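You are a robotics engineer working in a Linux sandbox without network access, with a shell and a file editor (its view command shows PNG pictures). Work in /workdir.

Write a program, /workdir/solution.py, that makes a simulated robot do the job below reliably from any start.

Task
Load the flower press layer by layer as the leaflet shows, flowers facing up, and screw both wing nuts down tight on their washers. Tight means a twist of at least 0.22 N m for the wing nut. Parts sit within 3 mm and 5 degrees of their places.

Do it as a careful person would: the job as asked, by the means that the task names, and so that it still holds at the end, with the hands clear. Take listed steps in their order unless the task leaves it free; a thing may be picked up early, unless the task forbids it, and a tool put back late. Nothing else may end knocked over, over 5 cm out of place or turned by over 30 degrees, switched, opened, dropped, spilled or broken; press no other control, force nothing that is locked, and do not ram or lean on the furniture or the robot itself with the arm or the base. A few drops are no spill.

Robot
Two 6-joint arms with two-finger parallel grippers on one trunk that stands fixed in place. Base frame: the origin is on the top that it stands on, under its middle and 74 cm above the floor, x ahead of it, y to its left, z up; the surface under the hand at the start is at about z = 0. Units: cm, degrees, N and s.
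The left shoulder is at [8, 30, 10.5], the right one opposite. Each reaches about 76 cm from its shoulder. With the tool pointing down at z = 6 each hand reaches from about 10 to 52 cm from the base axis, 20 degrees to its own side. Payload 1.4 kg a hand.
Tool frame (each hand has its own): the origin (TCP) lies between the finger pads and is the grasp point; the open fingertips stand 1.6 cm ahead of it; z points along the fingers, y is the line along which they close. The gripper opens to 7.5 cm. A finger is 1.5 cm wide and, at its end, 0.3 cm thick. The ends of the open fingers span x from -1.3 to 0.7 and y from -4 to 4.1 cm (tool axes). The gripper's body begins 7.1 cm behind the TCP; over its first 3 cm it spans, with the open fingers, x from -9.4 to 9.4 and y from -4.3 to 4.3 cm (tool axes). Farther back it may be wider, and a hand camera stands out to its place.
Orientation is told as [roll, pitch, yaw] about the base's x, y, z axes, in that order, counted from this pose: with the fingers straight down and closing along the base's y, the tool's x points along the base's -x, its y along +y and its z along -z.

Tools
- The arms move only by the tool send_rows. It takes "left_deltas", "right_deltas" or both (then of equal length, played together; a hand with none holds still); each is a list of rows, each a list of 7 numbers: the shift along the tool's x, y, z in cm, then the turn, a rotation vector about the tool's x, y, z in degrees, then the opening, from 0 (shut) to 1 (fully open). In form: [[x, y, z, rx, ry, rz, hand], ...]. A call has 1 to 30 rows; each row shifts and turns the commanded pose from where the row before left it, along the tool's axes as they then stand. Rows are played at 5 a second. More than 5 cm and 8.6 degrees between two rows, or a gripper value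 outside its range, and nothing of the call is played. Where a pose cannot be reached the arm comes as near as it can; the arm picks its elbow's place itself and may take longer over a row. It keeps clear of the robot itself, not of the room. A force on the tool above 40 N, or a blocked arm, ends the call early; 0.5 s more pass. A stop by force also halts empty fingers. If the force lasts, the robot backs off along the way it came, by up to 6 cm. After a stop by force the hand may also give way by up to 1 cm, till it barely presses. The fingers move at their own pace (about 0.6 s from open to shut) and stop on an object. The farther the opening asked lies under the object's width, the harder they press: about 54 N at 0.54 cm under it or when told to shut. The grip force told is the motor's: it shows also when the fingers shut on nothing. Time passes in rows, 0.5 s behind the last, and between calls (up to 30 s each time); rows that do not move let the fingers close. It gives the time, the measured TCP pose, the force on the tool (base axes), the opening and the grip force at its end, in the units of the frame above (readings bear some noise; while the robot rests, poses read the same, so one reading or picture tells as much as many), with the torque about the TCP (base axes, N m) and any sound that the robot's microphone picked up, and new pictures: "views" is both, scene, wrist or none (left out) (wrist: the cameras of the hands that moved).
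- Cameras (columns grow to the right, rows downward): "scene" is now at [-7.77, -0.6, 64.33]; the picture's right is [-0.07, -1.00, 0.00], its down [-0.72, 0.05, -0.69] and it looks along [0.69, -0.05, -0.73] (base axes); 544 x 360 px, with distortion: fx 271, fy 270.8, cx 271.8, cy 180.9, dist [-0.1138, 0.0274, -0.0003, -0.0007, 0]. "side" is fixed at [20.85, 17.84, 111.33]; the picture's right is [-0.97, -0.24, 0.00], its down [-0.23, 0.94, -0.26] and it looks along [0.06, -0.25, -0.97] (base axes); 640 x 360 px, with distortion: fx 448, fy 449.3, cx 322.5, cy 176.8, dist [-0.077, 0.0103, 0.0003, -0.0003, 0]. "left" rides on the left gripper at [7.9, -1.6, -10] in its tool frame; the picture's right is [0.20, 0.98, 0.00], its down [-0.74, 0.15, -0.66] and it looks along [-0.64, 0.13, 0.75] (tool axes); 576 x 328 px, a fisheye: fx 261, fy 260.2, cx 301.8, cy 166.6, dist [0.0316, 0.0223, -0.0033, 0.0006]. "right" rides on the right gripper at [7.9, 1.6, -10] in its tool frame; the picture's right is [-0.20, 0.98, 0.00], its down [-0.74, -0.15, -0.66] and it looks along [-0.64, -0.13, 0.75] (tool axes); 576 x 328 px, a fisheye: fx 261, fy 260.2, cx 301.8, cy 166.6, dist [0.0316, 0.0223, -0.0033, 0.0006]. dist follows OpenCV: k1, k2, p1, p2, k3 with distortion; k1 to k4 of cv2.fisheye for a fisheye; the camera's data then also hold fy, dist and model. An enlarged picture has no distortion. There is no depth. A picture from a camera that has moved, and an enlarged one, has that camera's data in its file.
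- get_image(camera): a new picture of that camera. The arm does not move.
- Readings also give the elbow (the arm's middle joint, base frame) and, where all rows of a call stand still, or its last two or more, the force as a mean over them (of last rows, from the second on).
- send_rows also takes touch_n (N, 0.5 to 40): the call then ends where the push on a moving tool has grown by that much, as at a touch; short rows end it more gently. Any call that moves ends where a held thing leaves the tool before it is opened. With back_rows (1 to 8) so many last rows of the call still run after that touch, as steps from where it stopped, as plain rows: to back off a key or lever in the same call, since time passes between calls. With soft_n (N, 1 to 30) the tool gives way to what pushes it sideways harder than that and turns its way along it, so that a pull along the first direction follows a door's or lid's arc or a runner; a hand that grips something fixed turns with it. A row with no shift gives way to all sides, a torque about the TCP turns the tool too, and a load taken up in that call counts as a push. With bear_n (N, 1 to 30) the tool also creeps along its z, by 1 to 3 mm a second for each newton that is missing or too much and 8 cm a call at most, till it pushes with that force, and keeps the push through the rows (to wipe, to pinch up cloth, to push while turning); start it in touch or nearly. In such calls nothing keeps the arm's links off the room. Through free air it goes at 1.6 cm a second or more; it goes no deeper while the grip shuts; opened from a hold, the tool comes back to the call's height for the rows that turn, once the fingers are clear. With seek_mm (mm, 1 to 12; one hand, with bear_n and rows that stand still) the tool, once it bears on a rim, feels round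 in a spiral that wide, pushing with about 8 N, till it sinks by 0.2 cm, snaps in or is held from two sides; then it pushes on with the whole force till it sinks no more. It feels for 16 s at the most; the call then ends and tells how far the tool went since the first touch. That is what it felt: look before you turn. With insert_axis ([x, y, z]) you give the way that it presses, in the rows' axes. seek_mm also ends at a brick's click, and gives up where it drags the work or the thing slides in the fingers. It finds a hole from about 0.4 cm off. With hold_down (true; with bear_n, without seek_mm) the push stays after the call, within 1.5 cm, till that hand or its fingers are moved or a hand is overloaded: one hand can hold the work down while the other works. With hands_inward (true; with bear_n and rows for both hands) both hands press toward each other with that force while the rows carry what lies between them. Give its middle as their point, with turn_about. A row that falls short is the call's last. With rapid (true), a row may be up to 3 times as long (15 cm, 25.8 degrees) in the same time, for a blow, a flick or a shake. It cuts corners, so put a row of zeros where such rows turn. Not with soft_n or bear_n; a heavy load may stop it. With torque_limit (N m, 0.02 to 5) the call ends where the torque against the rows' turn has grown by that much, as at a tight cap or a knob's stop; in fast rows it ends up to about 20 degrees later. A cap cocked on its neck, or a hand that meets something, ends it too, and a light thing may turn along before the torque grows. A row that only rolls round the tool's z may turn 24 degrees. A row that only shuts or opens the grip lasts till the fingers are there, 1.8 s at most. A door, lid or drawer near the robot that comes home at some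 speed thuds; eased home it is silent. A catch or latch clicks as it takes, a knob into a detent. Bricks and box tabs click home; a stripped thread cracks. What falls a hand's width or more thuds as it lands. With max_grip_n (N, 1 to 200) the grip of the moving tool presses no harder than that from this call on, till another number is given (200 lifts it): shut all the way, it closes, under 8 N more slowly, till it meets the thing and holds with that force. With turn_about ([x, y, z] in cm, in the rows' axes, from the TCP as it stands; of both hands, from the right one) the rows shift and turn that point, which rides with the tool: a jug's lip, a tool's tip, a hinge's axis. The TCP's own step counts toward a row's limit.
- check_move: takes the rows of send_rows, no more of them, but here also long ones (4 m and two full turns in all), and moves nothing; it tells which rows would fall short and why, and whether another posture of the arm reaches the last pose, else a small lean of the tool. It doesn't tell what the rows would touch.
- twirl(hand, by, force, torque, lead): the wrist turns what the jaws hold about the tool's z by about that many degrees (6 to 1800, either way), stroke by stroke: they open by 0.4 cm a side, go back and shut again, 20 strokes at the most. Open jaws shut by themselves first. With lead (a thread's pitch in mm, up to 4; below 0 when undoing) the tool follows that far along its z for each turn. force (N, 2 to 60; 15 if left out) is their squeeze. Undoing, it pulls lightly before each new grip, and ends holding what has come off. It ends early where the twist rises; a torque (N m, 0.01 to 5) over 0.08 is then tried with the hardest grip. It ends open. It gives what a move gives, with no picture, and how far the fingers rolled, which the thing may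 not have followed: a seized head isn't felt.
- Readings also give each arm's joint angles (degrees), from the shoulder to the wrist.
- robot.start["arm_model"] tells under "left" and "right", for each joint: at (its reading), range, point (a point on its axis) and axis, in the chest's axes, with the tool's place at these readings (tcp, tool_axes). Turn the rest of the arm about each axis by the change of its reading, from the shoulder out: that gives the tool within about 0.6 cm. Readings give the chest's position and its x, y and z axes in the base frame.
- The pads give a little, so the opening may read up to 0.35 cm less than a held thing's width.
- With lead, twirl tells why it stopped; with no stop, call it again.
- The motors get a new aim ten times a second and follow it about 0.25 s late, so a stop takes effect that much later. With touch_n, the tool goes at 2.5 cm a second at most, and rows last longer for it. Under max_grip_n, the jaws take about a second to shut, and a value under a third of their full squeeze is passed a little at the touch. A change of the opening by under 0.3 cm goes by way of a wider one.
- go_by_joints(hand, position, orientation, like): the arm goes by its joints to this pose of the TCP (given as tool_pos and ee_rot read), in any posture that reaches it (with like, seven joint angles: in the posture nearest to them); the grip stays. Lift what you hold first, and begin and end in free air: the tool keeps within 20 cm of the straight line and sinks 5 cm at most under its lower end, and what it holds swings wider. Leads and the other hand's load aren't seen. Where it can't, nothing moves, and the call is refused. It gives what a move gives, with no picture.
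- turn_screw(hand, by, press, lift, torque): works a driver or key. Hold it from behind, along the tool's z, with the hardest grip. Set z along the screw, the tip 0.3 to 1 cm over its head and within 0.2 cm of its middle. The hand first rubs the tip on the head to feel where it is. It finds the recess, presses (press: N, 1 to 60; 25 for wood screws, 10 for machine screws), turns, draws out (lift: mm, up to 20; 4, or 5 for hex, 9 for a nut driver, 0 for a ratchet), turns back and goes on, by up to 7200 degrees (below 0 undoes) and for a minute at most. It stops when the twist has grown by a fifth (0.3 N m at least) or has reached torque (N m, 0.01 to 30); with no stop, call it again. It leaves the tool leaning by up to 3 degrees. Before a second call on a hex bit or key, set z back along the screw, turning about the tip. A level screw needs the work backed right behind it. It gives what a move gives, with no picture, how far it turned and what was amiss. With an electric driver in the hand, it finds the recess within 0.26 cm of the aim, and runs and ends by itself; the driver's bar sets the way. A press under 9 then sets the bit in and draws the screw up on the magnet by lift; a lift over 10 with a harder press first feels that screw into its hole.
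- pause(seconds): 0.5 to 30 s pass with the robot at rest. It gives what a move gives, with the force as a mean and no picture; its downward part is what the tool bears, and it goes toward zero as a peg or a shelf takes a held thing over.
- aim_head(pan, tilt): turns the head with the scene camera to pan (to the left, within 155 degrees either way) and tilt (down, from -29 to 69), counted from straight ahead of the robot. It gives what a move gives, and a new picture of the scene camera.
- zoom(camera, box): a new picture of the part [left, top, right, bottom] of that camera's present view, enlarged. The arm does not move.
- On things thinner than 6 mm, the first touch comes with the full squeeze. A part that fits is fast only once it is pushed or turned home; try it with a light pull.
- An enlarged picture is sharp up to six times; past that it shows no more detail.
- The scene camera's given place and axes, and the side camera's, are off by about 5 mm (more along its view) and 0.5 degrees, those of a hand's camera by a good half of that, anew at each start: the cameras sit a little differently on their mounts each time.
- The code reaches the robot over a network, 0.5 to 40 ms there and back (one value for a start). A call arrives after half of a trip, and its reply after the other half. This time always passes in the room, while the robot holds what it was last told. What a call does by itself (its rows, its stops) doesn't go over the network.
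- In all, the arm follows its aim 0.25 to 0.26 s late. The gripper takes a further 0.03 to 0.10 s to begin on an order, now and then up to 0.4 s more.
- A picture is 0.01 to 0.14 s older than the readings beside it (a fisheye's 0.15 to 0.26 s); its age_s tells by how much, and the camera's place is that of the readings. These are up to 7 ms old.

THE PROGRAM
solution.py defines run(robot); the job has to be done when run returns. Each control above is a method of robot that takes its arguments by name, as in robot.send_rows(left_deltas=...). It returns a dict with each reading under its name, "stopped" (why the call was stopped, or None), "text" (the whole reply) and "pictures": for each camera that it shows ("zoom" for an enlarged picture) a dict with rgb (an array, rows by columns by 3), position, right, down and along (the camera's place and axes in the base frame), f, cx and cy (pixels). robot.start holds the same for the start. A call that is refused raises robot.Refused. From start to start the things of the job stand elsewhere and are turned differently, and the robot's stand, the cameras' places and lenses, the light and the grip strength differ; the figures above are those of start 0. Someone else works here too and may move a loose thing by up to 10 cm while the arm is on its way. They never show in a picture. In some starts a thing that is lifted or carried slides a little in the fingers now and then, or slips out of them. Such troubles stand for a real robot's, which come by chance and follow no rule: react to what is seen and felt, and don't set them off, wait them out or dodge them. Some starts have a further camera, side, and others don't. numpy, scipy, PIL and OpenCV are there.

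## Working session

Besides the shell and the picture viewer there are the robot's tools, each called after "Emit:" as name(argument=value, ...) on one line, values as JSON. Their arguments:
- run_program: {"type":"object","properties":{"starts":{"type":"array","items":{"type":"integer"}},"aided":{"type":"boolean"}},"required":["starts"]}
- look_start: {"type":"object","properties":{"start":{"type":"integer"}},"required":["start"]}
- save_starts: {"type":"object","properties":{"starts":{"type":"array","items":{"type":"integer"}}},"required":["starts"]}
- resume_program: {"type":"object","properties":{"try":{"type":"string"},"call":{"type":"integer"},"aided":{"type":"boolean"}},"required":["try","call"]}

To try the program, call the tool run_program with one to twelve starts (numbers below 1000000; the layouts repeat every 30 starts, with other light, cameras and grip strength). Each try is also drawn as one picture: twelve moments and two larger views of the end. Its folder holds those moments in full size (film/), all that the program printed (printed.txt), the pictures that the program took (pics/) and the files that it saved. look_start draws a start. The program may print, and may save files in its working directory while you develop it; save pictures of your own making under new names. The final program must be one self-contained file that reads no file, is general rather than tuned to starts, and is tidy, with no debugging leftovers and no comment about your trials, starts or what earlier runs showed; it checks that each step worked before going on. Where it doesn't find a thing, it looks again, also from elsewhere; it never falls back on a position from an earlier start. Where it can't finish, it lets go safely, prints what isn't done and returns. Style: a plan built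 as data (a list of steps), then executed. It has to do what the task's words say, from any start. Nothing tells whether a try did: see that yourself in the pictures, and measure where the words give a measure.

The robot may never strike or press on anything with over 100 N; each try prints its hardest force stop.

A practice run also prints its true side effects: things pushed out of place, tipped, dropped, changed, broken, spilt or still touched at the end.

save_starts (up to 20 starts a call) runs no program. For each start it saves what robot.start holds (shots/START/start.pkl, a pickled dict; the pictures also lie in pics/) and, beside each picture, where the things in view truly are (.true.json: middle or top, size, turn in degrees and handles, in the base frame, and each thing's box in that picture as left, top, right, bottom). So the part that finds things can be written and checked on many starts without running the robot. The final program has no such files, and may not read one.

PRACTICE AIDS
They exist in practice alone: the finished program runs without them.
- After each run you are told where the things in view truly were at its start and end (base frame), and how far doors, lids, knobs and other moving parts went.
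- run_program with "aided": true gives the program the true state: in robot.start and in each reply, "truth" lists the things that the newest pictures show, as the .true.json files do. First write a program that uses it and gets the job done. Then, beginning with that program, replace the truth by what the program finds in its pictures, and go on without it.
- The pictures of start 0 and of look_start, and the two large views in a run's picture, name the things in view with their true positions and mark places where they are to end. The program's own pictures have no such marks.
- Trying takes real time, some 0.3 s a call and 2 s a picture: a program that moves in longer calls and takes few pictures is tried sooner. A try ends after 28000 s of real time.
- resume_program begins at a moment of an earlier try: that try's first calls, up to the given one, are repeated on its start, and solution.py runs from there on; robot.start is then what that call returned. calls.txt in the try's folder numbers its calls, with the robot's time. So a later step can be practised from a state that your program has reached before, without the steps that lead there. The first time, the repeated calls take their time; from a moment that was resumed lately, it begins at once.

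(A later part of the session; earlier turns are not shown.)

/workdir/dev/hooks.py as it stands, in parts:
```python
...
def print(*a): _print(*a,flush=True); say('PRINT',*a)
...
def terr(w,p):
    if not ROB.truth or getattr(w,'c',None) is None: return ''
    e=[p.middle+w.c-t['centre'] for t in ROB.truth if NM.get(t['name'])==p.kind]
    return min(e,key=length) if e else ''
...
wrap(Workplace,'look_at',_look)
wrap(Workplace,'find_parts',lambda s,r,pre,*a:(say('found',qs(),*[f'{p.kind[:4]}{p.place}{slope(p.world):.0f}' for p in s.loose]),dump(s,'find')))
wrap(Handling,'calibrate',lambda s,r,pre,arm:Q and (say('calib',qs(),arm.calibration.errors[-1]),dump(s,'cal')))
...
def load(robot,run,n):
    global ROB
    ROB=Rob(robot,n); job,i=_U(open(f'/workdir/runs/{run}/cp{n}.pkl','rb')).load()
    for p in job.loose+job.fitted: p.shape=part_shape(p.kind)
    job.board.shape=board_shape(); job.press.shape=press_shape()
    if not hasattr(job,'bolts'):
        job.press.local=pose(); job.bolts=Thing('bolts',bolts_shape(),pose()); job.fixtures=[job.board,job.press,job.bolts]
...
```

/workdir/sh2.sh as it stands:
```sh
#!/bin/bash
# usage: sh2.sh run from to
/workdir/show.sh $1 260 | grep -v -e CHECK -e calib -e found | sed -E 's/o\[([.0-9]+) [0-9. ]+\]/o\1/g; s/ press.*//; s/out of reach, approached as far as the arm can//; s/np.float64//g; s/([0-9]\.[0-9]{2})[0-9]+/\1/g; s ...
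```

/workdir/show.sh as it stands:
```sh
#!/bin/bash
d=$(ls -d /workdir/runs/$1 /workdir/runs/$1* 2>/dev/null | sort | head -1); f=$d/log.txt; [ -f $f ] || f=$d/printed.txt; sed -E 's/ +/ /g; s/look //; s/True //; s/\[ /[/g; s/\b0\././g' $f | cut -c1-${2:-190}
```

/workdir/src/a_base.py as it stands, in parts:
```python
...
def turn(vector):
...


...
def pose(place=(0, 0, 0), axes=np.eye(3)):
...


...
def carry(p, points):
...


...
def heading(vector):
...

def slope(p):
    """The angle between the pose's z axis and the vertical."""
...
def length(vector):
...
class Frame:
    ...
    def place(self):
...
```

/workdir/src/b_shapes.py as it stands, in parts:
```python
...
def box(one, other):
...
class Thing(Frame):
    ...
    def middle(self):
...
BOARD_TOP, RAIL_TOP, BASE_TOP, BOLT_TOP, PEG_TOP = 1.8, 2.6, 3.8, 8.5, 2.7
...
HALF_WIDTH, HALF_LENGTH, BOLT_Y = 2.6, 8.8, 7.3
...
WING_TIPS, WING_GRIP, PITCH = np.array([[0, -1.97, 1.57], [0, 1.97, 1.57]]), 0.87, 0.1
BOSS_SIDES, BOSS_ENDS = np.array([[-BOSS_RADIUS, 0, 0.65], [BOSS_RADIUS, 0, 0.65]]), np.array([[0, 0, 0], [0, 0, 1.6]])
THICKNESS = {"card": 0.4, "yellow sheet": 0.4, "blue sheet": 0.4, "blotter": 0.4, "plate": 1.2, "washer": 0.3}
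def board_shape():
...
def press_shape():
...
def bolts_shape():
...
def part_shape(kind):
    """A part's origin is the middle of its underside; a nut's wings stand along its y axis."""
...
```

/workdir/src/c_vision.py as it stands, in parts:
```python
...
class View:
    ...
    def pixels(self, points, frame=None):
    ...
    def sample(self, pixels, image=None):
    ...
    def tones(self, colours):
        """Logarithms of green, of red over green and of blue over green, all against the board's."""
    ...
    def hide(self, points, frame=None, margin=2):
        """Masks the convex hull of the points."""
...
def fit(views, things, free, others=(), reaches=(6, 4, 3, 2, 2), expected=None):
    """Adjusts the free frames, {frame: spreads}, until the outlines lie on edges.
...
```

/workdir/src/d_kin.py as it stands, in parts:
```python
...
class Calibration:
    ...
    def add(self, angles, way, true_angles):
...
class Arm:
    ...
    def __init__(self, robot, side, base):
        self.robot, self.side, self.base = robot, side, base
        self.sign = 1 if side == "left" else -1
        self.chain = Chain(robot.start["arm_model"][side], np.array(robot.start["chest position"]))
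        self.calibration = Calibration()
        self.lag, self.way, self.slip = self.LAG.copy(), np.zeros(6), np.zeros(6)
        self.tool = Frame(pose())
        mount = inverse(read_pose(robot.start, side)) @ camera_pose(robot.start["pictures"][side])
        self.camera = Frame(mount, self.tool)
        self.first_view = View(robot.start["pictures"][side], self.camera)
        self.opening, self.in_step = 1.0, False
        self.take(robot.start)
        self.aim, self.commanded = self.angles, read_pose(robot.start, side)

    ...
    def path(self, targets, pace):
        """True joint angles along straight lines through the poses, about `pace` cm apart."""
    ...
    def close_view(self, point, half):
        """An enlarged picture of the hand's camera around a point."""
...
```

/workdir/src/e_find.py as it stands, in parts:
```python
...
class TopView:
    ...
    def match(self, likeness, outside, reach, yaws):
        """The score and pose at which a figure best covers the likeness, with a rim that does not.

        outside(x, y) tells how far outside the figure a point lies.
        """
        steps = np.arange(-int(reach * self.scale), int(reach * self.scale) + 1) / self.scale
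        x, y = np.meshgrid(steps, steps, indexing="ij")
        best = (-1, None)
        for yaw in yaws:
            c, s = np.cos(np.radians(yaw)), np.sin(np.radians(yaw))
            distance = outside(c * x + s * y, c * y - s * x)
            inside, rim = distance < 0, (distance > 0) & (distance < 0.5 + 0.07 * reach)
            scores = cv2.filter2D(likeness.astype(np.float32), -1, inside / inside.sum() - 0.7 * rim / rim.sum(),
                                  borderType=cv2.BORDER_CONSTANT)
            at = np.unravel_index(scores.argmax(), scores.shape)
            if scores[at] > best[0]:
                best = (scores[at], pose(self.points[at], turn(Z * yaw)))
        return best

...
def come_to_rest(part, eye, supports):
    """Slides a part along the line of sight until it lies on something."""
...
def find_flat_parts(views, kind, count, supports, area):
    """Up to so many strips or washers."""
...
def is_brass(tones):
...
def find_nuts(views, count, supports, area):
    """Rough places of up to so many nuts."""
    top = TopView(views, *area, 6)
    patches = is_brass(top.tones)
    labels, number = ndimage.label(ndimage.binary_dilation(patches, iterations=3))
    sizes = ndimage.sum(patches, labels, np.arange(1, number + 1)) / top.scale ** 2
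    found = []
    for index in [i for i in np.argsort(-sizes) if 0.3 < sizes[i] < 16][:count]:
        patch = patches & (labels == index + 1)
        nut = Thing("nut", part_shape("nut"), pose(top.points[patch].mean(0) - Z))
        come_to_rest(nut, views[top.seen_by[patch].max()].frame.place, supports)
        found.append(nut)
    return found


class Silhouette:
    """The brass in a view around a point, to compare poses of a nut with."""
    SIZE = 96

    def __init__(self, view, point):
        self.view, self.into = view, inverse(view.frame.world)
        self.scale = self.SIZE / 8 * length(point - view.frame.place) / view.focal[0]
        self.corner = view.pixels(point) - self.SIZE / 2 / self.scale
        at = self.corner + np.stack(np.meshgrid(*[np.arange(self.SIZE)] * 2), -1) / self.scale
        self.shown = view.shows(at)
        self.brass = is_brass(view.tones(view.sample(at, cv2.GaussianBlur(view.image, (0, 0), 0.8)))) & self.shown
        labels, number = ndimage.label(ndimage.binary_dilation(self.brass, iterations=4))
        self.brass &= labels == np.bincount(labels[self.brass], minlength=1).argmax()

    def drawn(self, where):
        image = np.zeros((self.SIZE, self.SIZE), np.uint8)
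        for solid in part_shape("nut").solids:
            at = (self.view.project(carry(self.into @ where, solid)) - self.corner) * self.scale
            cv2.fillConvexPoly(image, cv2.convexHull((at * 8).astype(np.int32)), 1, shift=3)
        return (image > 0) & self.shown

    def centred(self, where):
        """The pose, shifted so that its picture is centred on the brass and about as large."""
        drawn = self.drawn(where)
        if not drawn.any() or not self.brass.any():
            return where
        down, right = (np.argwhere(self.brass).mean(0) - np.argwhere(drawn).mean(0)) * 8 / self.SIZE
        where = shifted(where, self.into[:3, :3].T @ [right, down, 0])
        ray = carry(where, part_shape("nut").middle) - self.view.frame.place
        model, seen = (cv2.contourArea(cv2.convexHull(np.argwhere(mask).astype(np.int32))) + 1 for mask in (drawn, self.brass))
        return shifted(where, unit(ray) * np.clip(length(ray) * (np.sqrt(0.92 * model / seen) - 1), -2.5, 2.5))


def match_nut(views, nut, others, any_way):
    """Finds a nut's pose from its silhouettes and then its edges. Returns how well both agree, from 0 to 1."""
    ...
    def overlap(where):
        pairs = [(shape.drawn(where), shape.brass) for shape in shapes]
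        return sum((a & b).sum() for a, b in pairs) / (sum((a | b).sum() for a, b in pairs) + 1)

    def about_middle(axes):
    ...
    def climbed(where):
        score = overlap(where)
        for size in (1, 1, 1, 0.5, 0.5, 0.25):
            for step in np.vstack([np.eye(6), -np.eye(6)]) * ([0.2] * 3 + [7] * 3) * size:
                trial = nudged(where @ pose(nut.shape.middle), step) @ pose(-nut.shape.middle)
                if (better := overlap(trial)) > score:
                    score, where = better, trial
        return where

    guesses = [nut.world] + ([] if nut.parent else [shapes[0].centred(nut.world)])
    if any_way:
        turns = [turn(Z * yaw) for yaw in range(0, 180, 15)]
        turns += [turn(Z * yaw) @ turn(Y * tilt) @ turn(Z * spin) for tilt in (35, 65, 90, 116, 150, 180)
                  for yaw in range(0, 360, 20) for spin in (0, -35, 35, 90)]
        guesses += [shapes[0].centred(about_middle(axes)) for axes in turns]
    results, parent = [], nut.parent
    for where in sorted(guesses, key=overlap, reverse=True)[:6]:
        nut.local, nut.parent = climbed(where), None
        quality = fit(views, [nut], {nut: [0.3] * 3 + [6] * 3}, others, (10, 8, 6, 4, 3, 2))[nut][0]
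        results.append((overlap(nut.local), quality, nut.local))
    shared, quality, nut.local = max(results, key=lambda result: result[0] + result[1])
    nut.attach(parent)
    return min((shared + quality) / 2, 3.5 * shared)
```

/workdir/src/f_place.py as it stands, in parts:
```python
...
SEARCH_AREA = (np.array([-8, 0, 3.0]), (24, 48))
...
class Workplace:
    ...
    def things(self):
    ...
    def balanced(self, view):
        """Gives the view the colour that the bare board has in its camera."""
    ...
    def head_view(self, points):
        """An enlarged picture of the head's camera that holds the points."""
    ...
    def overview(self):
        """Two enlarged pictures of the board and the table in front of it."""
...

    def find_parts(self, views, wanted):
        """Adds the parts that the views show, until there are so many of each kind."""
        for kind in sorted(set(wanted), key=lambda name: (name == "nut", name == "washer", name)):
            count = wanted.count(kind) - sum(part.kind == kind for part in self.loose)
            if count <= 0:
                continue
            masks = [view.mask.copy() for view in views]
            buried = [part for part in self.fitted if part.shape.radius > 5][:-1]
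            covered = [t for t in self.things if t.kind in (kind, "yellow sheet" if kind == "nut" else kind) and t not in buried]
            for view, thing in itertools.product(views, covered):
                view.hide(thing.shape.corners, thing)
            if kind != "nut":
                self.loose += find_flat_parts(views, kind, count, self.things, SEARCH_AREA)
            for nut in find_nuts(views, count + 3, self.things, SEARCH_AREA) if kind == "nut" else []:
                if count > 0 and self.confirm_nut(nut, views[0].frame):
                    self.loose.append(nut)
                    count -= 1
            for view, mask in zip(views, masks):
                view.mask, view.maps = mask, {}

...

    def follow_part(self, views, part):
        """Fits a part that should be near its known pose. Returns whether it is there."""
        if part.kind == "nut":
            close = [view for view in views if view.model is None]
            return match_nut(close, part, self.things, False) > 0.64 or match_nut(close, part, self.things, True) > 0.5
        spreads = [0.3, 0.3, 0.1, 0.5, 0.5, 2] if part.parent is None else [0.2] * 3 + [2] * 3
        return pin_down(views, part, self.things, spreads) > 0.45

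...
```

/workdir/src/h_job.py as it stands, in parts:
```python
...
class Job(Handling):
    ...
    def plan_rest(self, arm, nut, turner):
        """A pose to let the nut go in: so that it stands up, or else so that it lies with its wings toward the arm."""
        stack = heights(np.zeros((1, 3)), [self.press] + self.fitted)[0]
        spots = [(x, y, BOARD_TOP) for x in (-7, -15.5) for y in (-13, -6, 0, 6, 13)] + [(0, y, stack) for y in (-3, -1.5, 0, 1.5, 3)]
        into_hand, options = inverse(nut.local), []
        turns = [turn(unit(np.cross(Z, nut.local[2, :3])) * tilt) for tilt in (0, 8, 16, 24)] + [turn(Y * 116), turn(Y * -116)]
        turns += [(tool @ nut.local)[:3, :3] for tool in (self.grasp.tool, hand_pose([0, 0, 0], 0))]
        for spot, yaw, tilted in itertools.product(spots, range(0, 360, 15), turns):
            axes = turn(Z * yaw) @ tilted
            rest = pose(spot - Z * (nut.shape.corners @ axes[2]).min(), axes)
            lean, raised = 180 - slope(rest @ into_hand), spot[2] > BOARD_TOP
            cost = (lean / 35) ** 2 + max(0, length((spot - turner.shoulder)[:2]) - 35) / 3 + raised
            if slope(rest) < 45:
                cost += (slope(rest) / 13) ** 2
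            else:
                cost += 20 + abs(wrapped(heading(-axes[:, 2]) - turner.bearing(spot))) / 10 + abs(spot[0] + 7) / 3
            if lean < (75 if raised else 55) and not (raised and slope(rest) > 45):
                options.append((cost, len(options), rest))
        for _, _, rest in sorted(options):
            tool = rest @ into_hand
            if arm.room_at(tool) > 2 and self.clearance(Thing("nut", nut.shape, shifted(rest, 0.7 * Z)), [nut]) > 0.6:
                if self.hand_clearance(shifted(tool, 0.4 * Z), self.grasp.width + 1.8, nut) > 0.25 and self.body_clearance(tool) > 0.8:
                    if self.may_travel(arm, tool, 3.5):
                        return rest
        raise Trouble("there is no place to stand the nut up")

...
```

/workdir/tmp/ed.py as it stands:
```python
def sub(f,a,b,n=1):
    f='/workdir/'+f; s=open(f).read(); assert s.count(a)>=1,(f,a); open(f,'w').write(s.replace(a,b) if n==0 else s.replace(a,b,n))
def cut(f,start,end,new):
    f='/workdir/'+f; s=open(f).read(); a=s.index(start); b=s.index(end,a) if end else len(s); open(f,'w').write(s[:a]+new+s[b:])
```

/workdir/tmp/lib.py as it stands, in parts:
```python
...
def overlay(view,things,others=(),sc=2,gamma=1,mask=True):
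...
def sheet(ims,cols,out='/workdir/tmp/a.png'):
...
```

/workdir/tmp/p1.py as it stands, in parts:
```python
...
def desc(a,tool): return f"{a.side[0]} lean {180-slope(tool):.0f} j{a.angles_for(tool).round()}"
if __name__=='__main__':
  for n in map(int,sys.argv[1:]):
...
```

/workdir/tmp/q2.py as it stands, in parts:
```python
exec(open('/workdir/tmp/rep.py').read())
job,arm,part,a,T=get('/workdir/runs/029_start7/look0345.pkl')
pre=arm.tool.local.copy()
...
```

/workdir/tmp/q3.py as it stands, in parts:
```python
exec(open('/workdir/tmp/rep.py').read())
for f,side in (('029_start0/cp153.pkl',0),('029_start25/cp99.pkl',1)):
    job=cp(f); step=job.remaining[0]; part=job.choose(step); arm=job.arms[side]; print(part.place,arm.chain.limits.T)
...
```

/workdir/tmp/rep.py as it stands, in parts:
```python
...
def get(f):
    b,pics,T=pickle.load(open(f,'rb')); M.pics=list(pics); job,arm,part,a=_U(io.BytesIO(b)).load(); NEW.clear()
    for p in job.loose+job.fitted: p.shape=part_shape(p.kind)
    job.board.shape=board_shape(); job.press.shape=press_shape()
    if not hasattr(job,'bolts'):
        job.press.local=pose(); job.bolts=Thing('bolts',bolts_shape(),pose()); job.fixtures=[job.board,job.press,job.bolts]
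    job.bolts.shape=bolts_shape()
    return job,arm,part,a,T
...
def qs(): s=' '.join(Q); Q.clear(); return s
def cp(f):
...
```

```bash
cd /workdir && for r in 026_start15 027_start15 029_start3 031_start7; do echo == $r; ./sh2.sh $r | grep -B4 -A3 "left the tool" | cut -c1-170; done; python3 - <<'E'
import cv2,glob,json,numpy as np,os
# all head zooms with high magnification that follow overview pictures (confirm_nut views) in full runs
ims=[]
for d in sorted(glob.glob('/workdir/runs/0[12]*')):
    for j in sorted(glob.glob(d+'/pics/0[01]?_zoom.json')):
        c=json.load(open(j))
        if c['f']>1300 and c['position'][2]>55:
            im=cv2.imread(j[:-4]+'png'); h,w=im.shape[:2]
            ims.append((d.split('/')[-1]+'/'+os.path.basename(j)[:3],im[h//2-110:h//2+110,w//2-110:w//2+110]))
seen=set(); out=[]
for n,im in ims:
    k=(n.split('_')[1].split('/')[0],n[-3:])
    if k in seen: continue
    seen.add(k); im=cv2.resize(im,(150,150),interpolation=cv2.INTER_AREA); cv2.putText(im,n.replace('start',''),(2,12),0,0.4,(0,0,255),1); out.append(im)
print(len(out))
while len(out)%10: out.append(0*out[0])
cv2.imwrite('/workdir/tmp/v.jpg',np.vstack([np.hstack(out[i:i+10]) for i in range(0,len(out),10)]))
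E
```

```text
== 026_start15
[601] l nut o.73 o.73 m[.89 .89] o.69 tool [.04 -.06 .1 -.58 .01 -.08] part [1.24 7.02 10.14] tilt 8.47 bolt [1.33 1.64] err [-. .02 .11]
[602] mv l [-.05 6.81 10.71] 65 F [2.1 -.6 9.] T -.06 gap 3.56
[605] l nut o.7 o.7 m[.88 .89] o.66 tool [. . .15 -.64 .09 -.17] part [.05 6.94 9.21] tilt 2.09 bolt [.47 .71] err [-.09 .02 .09]
[616] PRINT screw_on nut: the left arm did not get through
[618] STOPPED send_rows stopped in row 26 (left hand): the held thing left the tool; the commanded pose is now the measured one
[618] PRINT screw_on nut: the left arm did not get through
[628] grasp l [-1.16 8.2 8.96] lean 0 j[29. 24. 84. 72. 90. -32.] w 3.94 gap 5.74 askew 164.31 t 1596
[632] l nut o.64 o.64 m[.68 .24] m[.78 .82] tool [.05 -.07 -.04 .07 .12 -.05] part [2.05 8.43 5.51] tilt 160.43 bolt err [.85 -.48 -1.41]
== 027_start15
[614] mv l [1.1 4.33 10.97] -115 F [1.9 -3. .7] T .03 gap 5.74
[615] grip (0, 30) 3.86 26.2
[621] l nut o.85 m[.85 .67] o.73 tool [-.03 -.15 -.01 .18 .01 -.21] part [-.74 7.34 9.81] tilt 18.75 bolt [.62 1.31] err [-.1 -.09 .03]
[630] l nut o.92 m[.85 .66] o.74 tool [. -.02 .01 -.22 .03 -.05] part [.01 7.11 8.99] tilt 3.74 bolt [.24 .49] err [-.06 .05 .06]
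[633] STOPPED send_rows stopped in row 5 (left hand): the held thing left the tool; the commanded pose is now the measured one
[633] PRINT screw_on nut: the nut is no longer held as it was
[637] mv l [1.06 4.12 11.26] -115 F [3.8 -1.9 1.] T .03 gap .0
[638] grip ((5.43),) 5.41 .0
--
[723] mv l [.33 8.6 10.82] -115 F [3.2 -2.1 1.1] T .0 gap 5.74
[724] grip (0, 30) 3.89 31.0
[730] l nut o.82 m[.8 .66] o.7 tool [-.04 -.11 -.06 .24 -.03 -.17] part [-.78 7.42 9.73] tilt 14.48 bolt [.64 1.23] err [-.11 -.03 .07]
[739] l nut o.87 m[.86 .63] m[.87 .63] o.7 tool [-.04 -.02 .01 .09 -.09 -.04] part [.04 7.51 8.96] tilt 3.52 bolt [.29 .46] err [-.03 -.05 .03]
[741] STOPPED send_rows stopped in row 5 (left hand): the held thing left the tool; the commanded pose is now the measured one
[741] PRINT screw_on nut: the nut is no longer held as it was
[741] PRINT Stopped: gave up after 7 tries. Not done: 4
[745] mv l [.22 8.48 11.51] -114 F [-.5 -.5 4.8] T -.02 gap .0
== 029_start3
[393] mv l [-8.13 14.33 3.52] -43 F [. .3 2.2] T -.02 gap 5.74
[394] grip (0, 30) 3.78 28.8
[398] l nut o.8 m0.77 o.77 tool [-.07 -.01 -.05 -.07 .05 -.19] part [-6.91 13.28 5.5] tilt 90.17 bolt [9.16 -3.] err [-.09 .02 -.01]
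[399] rest [-7. 13. 2.01] 16.0 l [-7.48 12.88 3.71] lean 38 j[67. 7. 134. 34. 127. -99.]
[400] STOPPED send_rows stopped in row 17 (left hand): the held thing left the tool; the commanded pose is now the measured one
[400] TEXT heard: thud
[400] PRINT screw_on nut: the nut is no longer held as it was
[403] mv l [-8.39 14.48 3.68] -43 F [-.1 .5 1.1] T .0 gap .0
== 031_start7
[347] send_rows right_deltas [29.29, 10.94, 4.2] [-.5, 8.2, -36.8] [52.2, 48.5, .0, 56.6, 75.5, 81.8, 88.9] gap 3.86 F [3.2, 4.5, .6] [('wing nut', [21.0, .5, 2.9]), ('wi
[347] clock: 569.6 | left_tool_pos: [35.03, 32.7, 12.97] | left_ee_rot: [-.5, -4.6, -2.4] | left_ft_force: [-2.4, -.7, -1.0] | left_mean force: [-1.8, -.39, -.82] | left_
[348] send_rows left_deltas [29.34, 10.99, 4.2] [-.3, 8.2, -36.8] [52.1, 48.4, .0, 56.7, 75.3, 81.8, 88.9] gap 3.86 F [3.1, 4.2, .0] [('wing nut', [21.0, .5, 2.9]), ('win
[348] clock: 571.1 | left_tool_pos: [35.03, 32.68, 12.98] | left_ee_rot: [-.5, -4.6, -2.5] | left_ft_force: [-1.7, .0, -1.3] | left_mean force: [-1.73, -.18, -1.08] | lef
[349] STOPPED send_rows stopped in row 10 (right hand): the held thing left the tool; the commanded pose is now the measured one
[349] send_rows right_deltas [28.86, 9.23, 14.09] [4.9, 7.2, -45.1] [51.9, 35.6, .0, 55.8, 82.8, 83.5, 97.6] gap 1.02 F [-2.6, -2.7, -1.0] [('wing nut', [21.0, .5, 2.9]),
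[349] clock: 573.6 | left_tool_pos: [35.1, 32.63, 13.0] | left_ee_rot: [-.6, -4.7, -2.4] | left_ft_force: [-.2, -.5, 1.1] | left_torque: [.0, .0, .0] | left_finger_gap: 5
41
```

View /workdir/tmp/v.jpg

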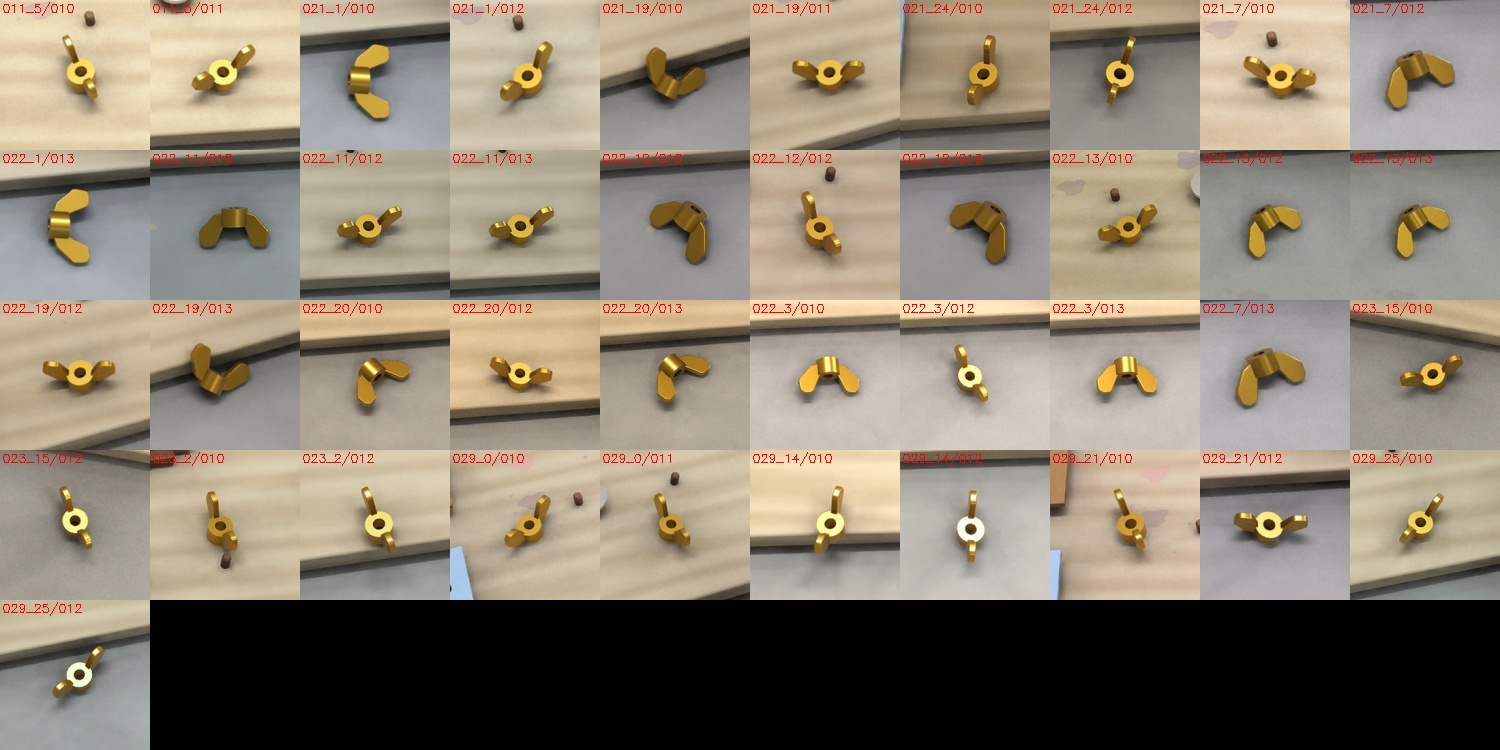

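```bash
cd /workdir && rm -rf src_bak4 && cp -r src src_bak4 && cd tmp && cat > e1.py <<'E'
from ed import *
# --- glare
cut('src/e_find.py','        self.brass = is_brass(view.tones(view.sample(at, cv2','    def drawn(self, where):','''        colours = view.sample(at, cv2.GaussianBlur(view.image, (0, 0), 0.8))
        brass = is_brass(view.tones(colours)) & self.shown
        self.metal, beside = brass.copy(), ndimage.binary_dilation(brass, iterations=2)
        for channel in (0, 1):
            blobs, _ = ndimage.label(colours[..., channel] > 243)
            small = np.bincount(blobs.ravel()) < 3.5 * (self.SIZE / 8) ** 2
            self.metal |= small[blobs] & np.isin(blobs, blobs[beside]) & self.shown
        labels, _ = ndimage.label(ndimage.binary_dilation(self.metal, iterations=4))
        self.metal &= labels == np.bincount(labels[brass], minlength=1).argmax()
        self.brass = brass & self.metal

''')
sub('src/e_find.py','"""The brass in a view around a point, to compare poses of a nut with."""','"""The brass in a view around a point, to compare poses of a nut with. Small patches of glare beside it may be metal too."""')
sub('src/e_find.py','np.argwhere(self.brass).mean(0)','np.argwhere(self.metal).mean(0)')
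sub('src/e_find.py','for mask in (drawn, self.brass))','for mask in (drawn, self.metal))')
sub('src/e_find.py','''        pairs = [(shape.drawn(where), shape.brass) for shape in shapes]
        return sum((a & b).sum() for a, b in pairs) / (sum((a | b).sum() for a, b in pairs) + 1)''','''        pairs = [(shape.drawn(where), shape) for shape in shapes]
        return sum((a & b.metal).sum() for a, b in pairs) / (sum((a | b.brass).sum() for a, b in pairs) + 1)''')
sub('src/e_find.py','0.3 < sizes[i] < 16','0.2 < sizes[i] < 16')
# --- screening
cut('src/f_place.py','    def find_parts(self, views, wanted):','    def follow_part(','''    def screen(self, view, kind, sought=None):
        """Masks what might be taken for a part of this kind: the known ones, and for nuts all that is yellow."""
        stack = [part for part in self.fitted if part.shape.radius > 5]
        for thing in self.things:
            if thing.kind in (kind, "yellow sheet" if kind == "nut" else kind) and thing not in stack[:-1] + [sought]:
                view.hide(thing.shape.corners, thing)
        if kind == "nut" and stack:
            corners = box((-HALF_WIDTH, -HALF_LENGTH, BASE_TOP), carry(stack[-1].world, stack[-1].shape.corners).max(0))
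            for axis in (0, 1):
                face = corners[corners[:, axis] * view.frame.place[axis] > 0]
                if abs(view.frame.place[axis]) > abs(face[0, axis]):
                    view.hide(face)

    def find_parts(self, views, wanted):
        """Adds the parts that the views show, until there are so many of each kind."""
        for kind in sorted(set(wanted), key=lambda name: (name == "nut", name == "washer", name)):
            count = wanted.count(kind) - sum(part.kind == kind for part in self.loose)
            if count <= 0:
                continue
            masks = [view.mask.copy() for view in views]
            for view in views:
                self.screen(view, kind)
            if kind != "nut":
                self.loose += find_flat_parts(views, kind, count, self.things, SEARCH_AREA)
            for nut in find_nuts(views, count + 4, self.things, SEARCH_AREA) if kind == "nut" else []:
                if count > 0 and self.confirm_nut(nut, views[0].frame):
                    self.loose.append(nut)
                    count -= 1
            for view, mask in zip(views, masks):
                view.mask, view.maps = mask, {}

    def confirm_nut(self, nut, camera):
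        """Measures a nut in an enlarged picture. Returns whether it is there."""
        arm = next((arm for arm in self.arms if arm.camera is camera), None)
        view = self.balanced(arm.close_view(nut.middle, 60)) if arm else self.head_view(nut.middle + box([-3] * 3, [3] * 3))
        self.screen(view, "nut", nut)
        score = match_nut([view], nut, list({*self.things, nut}), True)
        others = [thing for thing in self.things if thing is not nut]
        come_to_rest(nut, view.frame.place, [thing for thing in others if thing.kind != "nut"])
        return score > 0.5 and all(length(t.middle - nut.middle) > 1.5 for t in others if t.kind == "nut")

''')
E
python3 e1.py && cat > g1.py <<'E'
exec(open('/workdir/tmp/rep.py').read())
import os
def pic(run,n,cam='zoom'):
    c=json.load(open(f'/workdir/runs/{run}/pics/{n:03d}_{cam}.json')); c['rgb']=cv2.imread(f'/workdir/runs/{run}/pics/{n:03d}_{cam}.png')[...,::-1].copy(); return c
class R:
    """serves zooms: the recorded picture whose centre is nearest to the asked box"""
    def __init__(s,job,run,ns): s.job,s.p=job,[pic(run,n) for n in ns]
    def zoom(s,camera,box):
        hw=s.job.head_whole; mid=np.reshape(box,(2,2)).mean(0); wide=box[2]-box[0]
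        def d(p):
            k=p['f']/hw.focal[0]; c=(np.array(p['rgb'].shape[1::-1])/2-[p['cx'],p['cy']])/k+hw.centre
            return length(c-mid)+abs(p['rgb'].shape[1]/k-wide)
        p=min(s.p,key=d); 
        if d(p)>40: print('   (no picture near',mid,')')
        return {'pictures':{'zoom':p}}
def test(run,cpn,ns,fitted_nut=None):
    job=cp(f'{run}/cp{cpn}.pkl'); job.robot=R(job,run,ns); job.loose=[p for p in job.loose if p.kind!='nut' and cpn<20]
    for a in job.arms: a.hulls=lambda:[]
    views=job.overview(); q=fit(views,[job.press],{job.head:[0]*6},job.things,(2,))[job.press]
    job.find_parts(views,job.wanted); print(run,cpn,'press',np.round(q,2),qs(),[f'{p.place}{slope(p.world):.0f}' for p in job.loose if p.kind=='nut'])
    return job
if __name__=='__main__':
    test('029_start7',308,[361,362,363,364,365])
    test('029_start7',308,[n for n in range(320,328) if os.path.exists(f'/workdir/runs/029_start7/pics/{n}_zoom.png')])
    for r in ['029_start14','023_start15','029_start25','029_start21','029_start3','029_start24','023_start2','022_start19','029_start0']:
        test(r,10,[n for n in range(5,13) if os.path.exists(f'/workdir/runs/{r}/pics/{n:03d}_zoom.png')]); print('    was',[l[l.index(' m'):][:40] for l in open(f'/workdir/runs/{r}/log.txt') if 'found' in l][0])
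    test('029_start14',396,[n for n in range(399,406) if os.path.exists(f'/workdir/runs/029_start14/pics/{n:03d}_zoom.png')])
    test('029_start14',396,[n for n in range(424,434) if os.path.exists(f'/workdir/runs/029_start14/pics/{n:03d}_zoom.png')])
E
python3 g1.py
```

```text
029_start7 308 press [  0.51 116.06] m0.85 m0.53 ['[-23.35 -13.26   1.17]116', '[-16.65   2.79   2.2 ]39']
   (no picture near [179. 202.] )
   (no picture near [376.  198.5] )
029_start7 308 press [  0.02 159.6 ]  []
029_start14 10 press [  0.98 241.78] m0.77 m0.67 ['[-19.46   9.35   1.82]2', '[-24.5   -5.73   2.55]158']
    was  m0.62 m0.49 blot[ 9.64 25.53  2.6 ]0 blTraceback (most recent call last):
  File "/workdir/tmp/g1.py", line 26, in <module>
    test(r,10,[n for n in range(5,13) if os.path.exists(f'/workdir/runs/{r}/pics/{n:03d}_zoom.png')]); print('    was',[l[l.index(' m'):][:40] for l in open(f'/workdir/runs/{r}/log.txt') if 'found' in l][0])
    ~~~~^^^^^^^^^^^^^^^^^^^^^^^^^^^^^^^^^^^^^^^^^^^^^^^^^^^^^^^^^^^^^^^^^^^^^^^^^^^^^^^^^^^^^^^^^^^^^
  File "/workdir/tmp/g1.py", line 19, in test
    views=job.overview(); q=fit(views,[job.press],{job.head:[0]*6},job.things,(2,))[job.press]
  File "/workdir/src/f_place.py", line 116, in overview
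    return [self.head_view(box((-29, -3 * s, 0), (14, 43 * s, 3))) for s in (1, -1)]
            ~~~~~~~~~~~~~~^^^^^^^^^^^^^^^^^^^^^^^^^^^^^^^^^^^^^^^^
  File "/workdir/src/f_place.py", line 87, in head_view
    return self.balanced(self.masked(picture))
           ~~~~~~~~~~~~~^^^^^^^^^^^^^^^^^^^^^^
  File "/workdir/src/f_place.py", line 62, in balanced
    for thing in self.things:
                 ^^^^^^^^^^^
  File "/workdir/src/f_place.py", line 40, in things
    return self.fixtures + self.loose + self.fitted
           ^^^^^^^^^^^^^
AttributeError: 'Job' object has no attribute 'fixtures'
```

```bash
cd /workdir/tmp && python3 - <<'E'
import re
s=open('rep.py').read()
s=s.replace("""    for p in job.loose+job.fitted: p.shape=part_shape(p.kind)
    return job""","""    for p in job.loose+job.fitted: p.shape=part_shape(p.kind)
    job.board.shape=board_shape(); job.press.shape=press_shape()
    if not hasattr(job,'bolts'):
        job.press.local=pose(); job.bolts=Thing('bolts',bolts_shape(),pose()); job.fixtures=[job.board,job.press,job.bolts]
    return job""")
open('rep.py','w').write(s)
E
for r in 029_start7 029_start14; do echo $r; for n in $(seq 316 330) $(seq 358 370) $(seq 398 436); do f=../runs/$r/pics/${n}_zoom.json; [ -f $f ] && python3 -c "
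import json;c=json.load(open('$f'));print($n,int(c['f']),'h' if c['position'][2]>55 else 'w',end=' | ')"; done; echo; done
cat > g2.py <<'E'
exec(open('/workdir/tmp/g1.py').read().split("if __name__")[0])
S=[]; _si=Silhouette.__init__
def _i(s,v,p): _si(s,v,p); S.append(s)
Silhouette.__init__=_i
ims=[]; _mn=match_nut
def match_nut(views,nut,*a):
    r=_mn(views,nut,*a); s=S[-1]
    at=s.corner+np.stack(np.meshgrid(*[np.arange(96)]*2),-1)/s.scale
    im=s.view.sample(at).astype(np.uint8); m=np.dstack([s.brass*255,s.metal*160,s.drawn(nut.world)*255]).astype(np.uint8); m[~s.shown]=80
    im=cv2.resize(np.vstack([im,m]),None,fx=1.5,fy=1.5,interpolation=cv2.INTER_NEAREST); cv2.putText(im,f'{r:.2f} {slope(nut.world):.0f}',(2,12),0,0.4,(255,0,0),1); ims.append(im); return r
test('029_start7',308,[361,362,363,364])
for r in ['029_start14','023_start15','029_start25','029_start21','029_start3','029_start24','023_start2','022_start19','029_start0']:
    test(r,10,[n for n in range(5,13) if os.path.exists(f'/workdir/runs/{r}/pics/{n:03d}_zoom.png')]); print('    was',[l[l.index(' m'):][:30] for l in open(f'/workdir/runs/{r}/log.txt') if 'found' in l][0])
sheet(ims,10)
E
python3 g2.py
```

```text
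029_start7
321 1150 w | 325 1185 w | 361 559 h | 362 558 h | 363 1772 h | 364 1844 h | 365 1772 h | 370 1174 w | 401 559 h | 402 558 h | 403 1844 h | 404 1843 h | 407 1104 w | 408 962 w | 410 1844 h | 415 1141 w | 423 1183 w | 430 1190 w | 431 1835 h | 
029_start14
319 1177 w | 327 1189 w | 328 1700 h | 400 1189 w | 401 1705 h | 423 1189 w | 424 1705 h | 
029_start7 308 press [  0.51 116.06] m0.85 m0.53 ['[-23.35 -13.26   1.17]116', '[-16.65   2.79   2.2 ]39']
029_start14 10 press [  0.98 241.78] m0.77 m0.67 ['[-19.46   9.35   1.82]2', '[-24.5   -5.73   2.55]158']
    was  m0.62 m0.49 blot[ 9.64 25.53 
023_start15 10 press [  0.95 212.6 ] m0.85 m0.71 ['[-22.48   9.01   0.01]0', '[-24.26  -4.52   0.02]1']
    was  m[0.81 0.89] m[0.27 0.92] blo
   (no picture near [196.5 215. ] )
029_start25 10 press [  0.97 203.02] m0.77 m0.68 ['[-16.68  -9.32   1.98]23', '[-21.5    6.36   0.01]1']
    was  m0.74 m0.55 blot[ 1.41 25.52 
029_start21 10 press [  0.98 234.67] m0.77 m0.81 ['[-12.39  12.41   4.46]122', '[-22.17 -11.72   0.01]1']
    was  m0.83 m0.72 blot[ 9.63 25.54 
029_start3 10 press [  0.98 235.  ] m0.77 m0.72 ['[-22.07   3.81   0.84]96', '[-23.34  -8.31   0.03]2']
    was  m0.8 m0.58 blot[ 9.64 25.52  
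029_start24 10 press [  0.97 232.64] m0.69 m0.85 ['[-18.82  11.93   4.35]126', '[-21.94  -9.44   0.01]1']
    was  m0.72 m0.85 blot[ 1.4  25.52 
023_start2 10 press [  0.99 217.09] m0.92 m0.64 ['[-8.95 -9.12  1.81]0', '[-20.16   6.53   4.31]113']
    was  m[0.83 0.99] m[0.39 0.79] blo
   (no picture near [198.  224.5] )
022_start19 10 press [  0.94 217.03] m0.8 m0.85 ['[-21.02  -3.87   0.7 ]66', '[-16.29  10.45   1.83]2']
    was  m[0.75 0.85] m[0.85 0.85] blo
029_start0 10 press [  0.93 218.35] m0.57 m0.89 ['[-12.66  12.7    2.1 ]27', '[-14.57  -7.32   1.8 ]0']
    was  m0.57 m0.89 blot[ 1.41 25.53 
```

View /workdir/tmp/a.png

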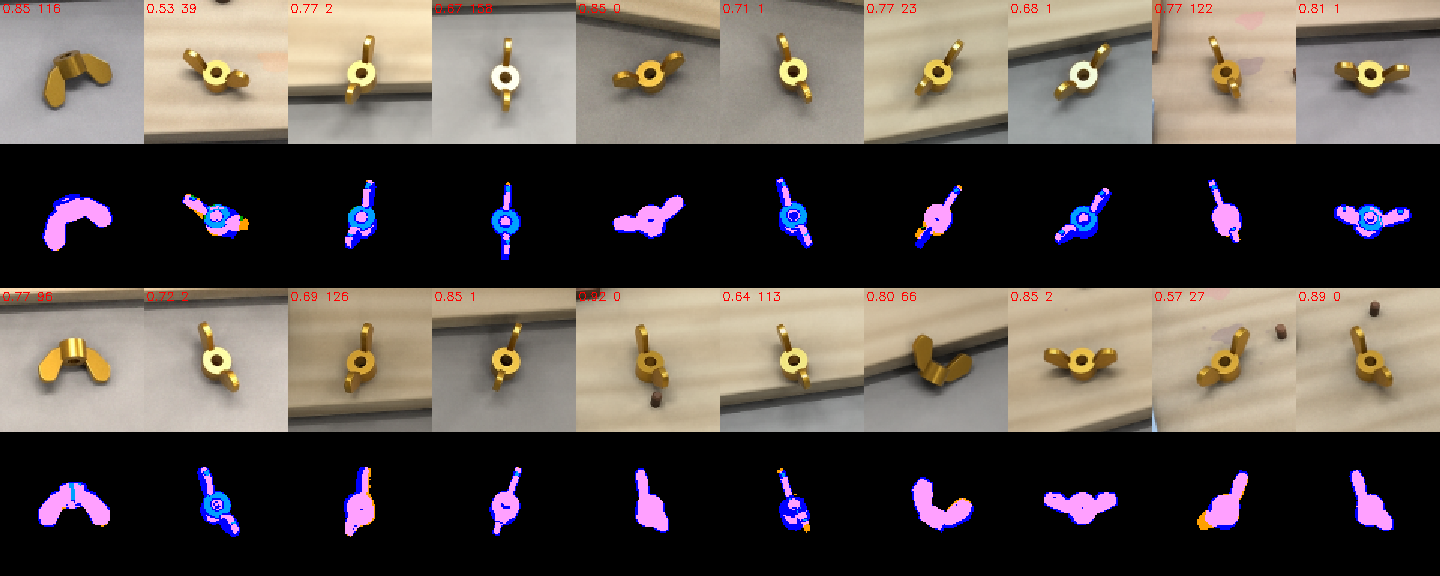

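```bash
cd /workdir/tmp && cat > e2.py <<'E'
from ed import *
cut('src/e_find.py','    guesses = [nut.world] + (','    shared, quality, nut.local =','''    def likeliest(count, tilts, spins):
        turns = [turn([0, 0, yaw]) @ turn(Y * tilt) @ turn(Z * spin) for tilt in tilts for spin in spins
                 for yaw in range(0, 360 if tilt else 180, 20 if len(tilts) > 1 else 10)]
        return sorted((shapes[0].centred(about_middle(axes)) for axes in turns), key=overlap)[-count:]

    def restful(where):
        return parent is None and abs(where[2, 1]) < 0.15 and min(slope(where), abs(slope(where) - LYING)) < 10

    results, parent = [], nut.parent
    guesses = [nut.world] + ([] if parent else [shapes[0].centred(nut.world)])
    if any_way:
        guesses += likeliest(2, [0], [0]) + likeliest(1, [LYING], [0]) + likeliest(4, (35, 65, 90, LYING, 150, 180), (0, -35, 35, 90))
    reaches = np.maximum(2, np.array([0.14, 0.1, 0.07, 0.05, 0.035, 0]) * max(shape.SIZE / 8 / shape.scale for shape in shapes)).round()
    for where in guesses:
        nut.local, nut.parent = climbed(where), None
        quality = fit(views, [nut], {nut: [0.3] * 3 + [6] * 3}, others, reaches)[nut][0]
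        results.append((overlap(nut.local), quality, nut.local))
''')
sub('src/e_find.py','key=lambda result: result[0] + result[1])','key=lambda result: result[0] + result[1] + 0.1 * restful(result[2]))')
sub('src/e_find.py','turn([0, 0, yaw])','turn(Z * yaw)')
sub('src/b_shapes.py','BOSS_SIDES, BOSS_ENDS =','LYING = 116\nBOSS_SIDES, BOSS_ENDS =')
sub('src/h_job.py','[turn(Y * 116), turn(Y * -116)]','[turn(Y * LYING), turn(Y * -LYING)]')
E
python3 e2.py && cat > g3.py <<'E'
exec(open('/workdir/tmp/g1.py').read().split("if __name__")[0])
from multiprocessing import Pool
def one(r):
    import io,contextlib
    b=io.StringIO()
    with contextlib.redirect_stdout(b):
        try:
            cpn=min(int(os.path.basename(f)[2:-4]) for f in glob.glob(f'/workdir/runs/{r}/cp*.pkl'))
            t=time.time(); job=test(r,cpn,[n for n in range(5,14) if os.path.exists(f'/workdir/runs/{r}/pics/{n:03d}_zoom.png')])
            T=[json.load(open(f)) for f in glob.glob(f'/workdir/shots/{r.split("start")[1]}/pics/*scene.true.json')][0]
            T=T if isinstance(T,list) else T['things']
            print('     ',*[terr(job,p,T) for p in job.loose if p.kind=='nut'],round(time.time()-t,1))
        except Exception as e: print(r,'ERR',repr(e))
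    return b.getvalue().replace('\n     ',' ').replace('press ','')
runs=['029_start%d'%i for i in (0,1,3,7,12,14,19,21,24,25)]+['023_start15','023_start2','022_start11','022_start13','022_start20']
with Pool(4) as p: print(''.join(p.map(one,runs)))
test('029_start7',308,[361,362,363,364,365])
E
python3 g3.py; nproc
```

```text
029_start0 10 [  0.93 218.35] m0.89 m0.79 ['[-12.28  12.39   1.81]0', '[-15.72  -6.66   4.15]122']  [-0.09 -0.01 -0.02] [-0.42  0.2   0.67] 1.9
029_start1 10 [  0.98 224.81] m0.88 m0.6 ['[-21.96 -12.08   0.85]88', '[-14.77   8.21   1.96]13']  [-0.13 -0.05  0.19] [-0.12 -0.05  0.11] 2.3
029_start3 10 [  0.98 235.  ] m0.85 m0.71 ['[-22.13   3.85   0.75]90', '[-23.37  -8.32   0.01]1']  [-0.01  0.    0.05] [-0.07 -0.04 -0.01] 2.1
029_start7 10 [  0.98 244.73] m0.9 m0.87 ['[-13.64   8.37   1.8 ]1', '[-23.36 -13.25   1.2 ]117']  [-0.05 -0.04 -0.02] [-0.05 -0.04  0.12] 2.5
029_start12 10 [  0.98 227.13] m0.84 m0.84 ['[-22.52  14.11   1.17]116', '[-15.98  -7.49   4.21]127']  [-0.08 -0.09  0.09] [-0.46  0.05  0.66] 2.2
029_start14 10 [  0.98 241.78] m0.76 m0.7 ['[-19.46   9.36   1.82]2', '[-23.82  -5.94   0.13]10']  [-0.12 -0.04 -0.  ] [-0.1  -0.03  0.09] 2.5
   (no picture near [198. 225.] )
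029_start19 10 [  0.89 217.37] m0.87 m0.89 ['[-20.92  -3.92   0.64]62', '[-16.27  10.39   1.81]1']  [-0.07 -0.02 -0.05] [-0.08 -0.03 -0.01] 2.8
029_start21 10 [  0.98 234.67] m0.77 m0.81 ['[-12.38  12.41   4.47]123', '[-22.17 -11.72   0.01]1']  [-0.62 -0.21  0.98] [-0.07 -0.04 -0.01] 2.2
029_start24 10 [  0.97 232.64] m0.82 m0.85 ['[-18.77  11.72   4.3 ]127', '[-21.94  -9.44   0.01]1']  [-0.36 -0.21  0.76] [-0.06 -0.04 -0.01] 2.0
   (no picture near [196.5 215. ] )
029_start25 10 [  0.97 203.02] m0.76 m0.56 ['[-16.74  -9.34   1.99]22', '[-21.9    6.35   2.33]152']  [-0.22  0.05  0.09] [ 0.01 -0.06  0.28] 1.9
023_start15 10 [  0.95 212.6 ] m0.88 m0.71 ['[-22.47   9.01   0.01]1', '[-24.26  -4.52   0.02]1']  [-0.08 -0.08 -0.01] [-0.07 -0.05 -0.01] 2.8
023_start2 10 [  0.99 217.09] m0.92 m0.64 ['[-8.89 -9.22  1.85]4', '[-20.16   6.54   4.31]113']  [-0.03 -0.07  0.02] [-0.68  0.08  0.99] 1.9
022_start11 10 [  0.98 233.82] m0.91 m0.88 ['[-22.61  11.84   1.14]111', '[-16.86  -9.21   1.81]1']  [-0.11  0.01  0.15] [-0.07 -0.03 -0.01] 2.1
022_start13 10 [  0.96 229.48] m0.9 m0.85 ['[-13.74   8.03   1.82]2', '[-23.89 -10.8    1.2 ]117']  [-0.06 -0.05 -0.  ] [-0.09 -0.03  0.11] 2.0
022_start20 10 [  0.98 225.19] m0.86 m0.89 ['[-21.21   8.22   0.75]90', '[-17.86  -9.31   1.81]1']  [-0.03 -0.09  0.05] [-0.07 -0.02 -0.01] 1.6

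029_start7 308 press [  0.51 116.06] m0.85 m0.86 ['[-23.35 -13.26   1.17]116', '[-16.51   3.42   1.81]1']
2
```

```bash
cd /workdir/tmp && cat > g4.py <<'E'
exec(open('/workdir/tmp/g1.py').read().split("if __name__")[0])
_f=fit; ims=[]
def fit(views,things,free,*a,**k):
    if things[0].kind!='nut': return _f(views,things,free,*a,**k)
    n=things[0]; b=n.local; r=_f(views,things,free,*a,**k)
    print(f'   climbed tilt {slope(b):.0f} yaw {heading(b[:3,1]):.0f} z {carry(b,n.shape.middle)[2]:.1f} -> tilt {slope(n.local):.0f} z {n.middle[2]:.1f} q {r[n][0]:.2f}')
    im=overlay(views[0],[n],[n],2); c=(views[0].pixels(n.middle)*2).astype(int); ims.append(cv2.resize(im[c[1]-140:c[1]+140,c[0]-140:c[0]+140],(166,166),interpolation=cv2.INTER_AREA))
    return r
for r in ['029_start0','029_start25']: test(r,10,[n for n in range(5,14) if os.path.exists(f'/workdir/runs/{r}/pics/{n:03d}_zoom.png')])
sheet(ims,9)
E
python3 g4.py
```

```text
   climbed tilt 13 yaw 112 z 2.9 -> tilt 0 z 2.8 q 0.93
   climbed tilt 12 yaw 118 z 0.7 -> tilt 11 z 0.7 q 0.00
   climbed tilt 5 yaw 127 z 0.7 -> tilt 5 z 0.7 q 0.00
   climbed tilt 8 yaw 130 z 0.7 -> tilt 7 z 0.7 q 0.00
   climbed tilt 125 yaw 112 z 0.7 -> tilt 125 z 0.7 q 0.00
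   climbed tilt 122 yaw 128 z 0.7 -> tilt 122 z 0.6 q 0.00
   climbed tilt 35 yaw -30 z 4.8 -> tilt 37 z 4.9 q 0.26
   climbed tilt 33 yaw 144 z 4.9 -> tilt 29 z 5.0 q 0.40
   climbed tilt 123 yaw 109 z 0.7 -> tilt 123 z 0.7 q 0.00
   climbed tilt 18 yaw 109 z 2.9 -> tilt 18 z 2.9 q 0.28
   climbed tilt 27 yaw 115 z 0.4 -> tilt 27 z 0.4 q 0.00
   climbed tilt 5 yaw -170 z 0.7 -> tilt 4 z 0.8 q 0.00
   climbed tilt 6 yaw -172 z 0.8 -> tilt 4 z 0.8 q 0.00
   climbed tilt 130 yaw 21 z 0.7 -> tilt 130 z 0.7 q 0.00
   climbed tilt 107 yaw 30 z 0.7 -> tilt 106 z 0.7 q 0.65
   climbed tilt 38 yaw 159 z 5.2 -> tilt 43 z 5.2 q 0.49
   climbed tilt 121 yaw 29 z 0.7 -> tilt 122 z 0.7 q 0.71
   climbed tilt 35 yaw 179 z 5.0 -> tilt 36 z 4.9 q 0.47
029_start0 10 press [  0.93 218.35] m0.89 m0.79 ['[-12.28  12.39   1.81]0', '[-15.72  -6.66   4.15]122']
   (no picture near [196.5 215. ] )
   climbed tilt 12 yaw 120 z 2.8 -> tilt 14 z 2.7 q 0.58
   climbed tilt 11 yaw 121 z 0.4 -> tilt 11 z 0.4 q 0.00
   climbed tilt 7 yaw 127 z 0.8 -> tilt 6 z 0.8 q 0.00
   climbed tilt 4 yaw 127 z 0.7 -> tilt 3 z 0.7 q 0.00
   climbed tilt 154 yaw 121 z 0.3 -> tilt 154 z 0.3 q 0.00
   climbed tilt 24 yaw -58 z 1.0 -> tilt 22 z 1.1 q 0.85
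   climbed tilt 80 yaw 166 z 5.5 -> tilt 81 z 5.5 q 0.45
   climbed tilt 114 yaw -66 z 1.5 -> tilt 116 z 1.5 q 0.46
   climbed tilt 86 yaw -173 z 5.4 -> tilt 87 z 5.3 q 0.36
   climbed tilt 26 yaw 115 z 1.5 -> tilt 23 z 1.5 q 0.43
   climbed tilt 19 yaw 115 z -1.0 -> tilt 13 z -1.1 q 0.61
   climbed tilt 12 yaw 124 z -1.2 -> tilt 8 z -1.2 q 0.49
   climbed tilt 13 yaw 124 z -1.7 -> tilt 7 z -1.7 q 0.44
   climbed tilt 155 yaw 122 z -1.3 -> tilt 151 z -1.2 q 0.41
   climbed tilt 30 yaw -65 z -1.5 -> tilt 19 z -1.5 q 0.38
   climbed tilt 159 yaw 122 z -1.1 -> tilt 157 z -1.1 q 0.36
   climbed tilt 125 yaw -65 z -1.2 -> tilt 122 z -1.2 q 0.33
   climbed tilt 157 yaw 119 z -1.1 -> tilt 152 z -1.0 q 0.58
029_start25 10 press [  0.97 203.02] m0.76 m0.56 ['[-16.74  -9.34   1.99]22', '[-21.9    6.35   2.33]152']
```

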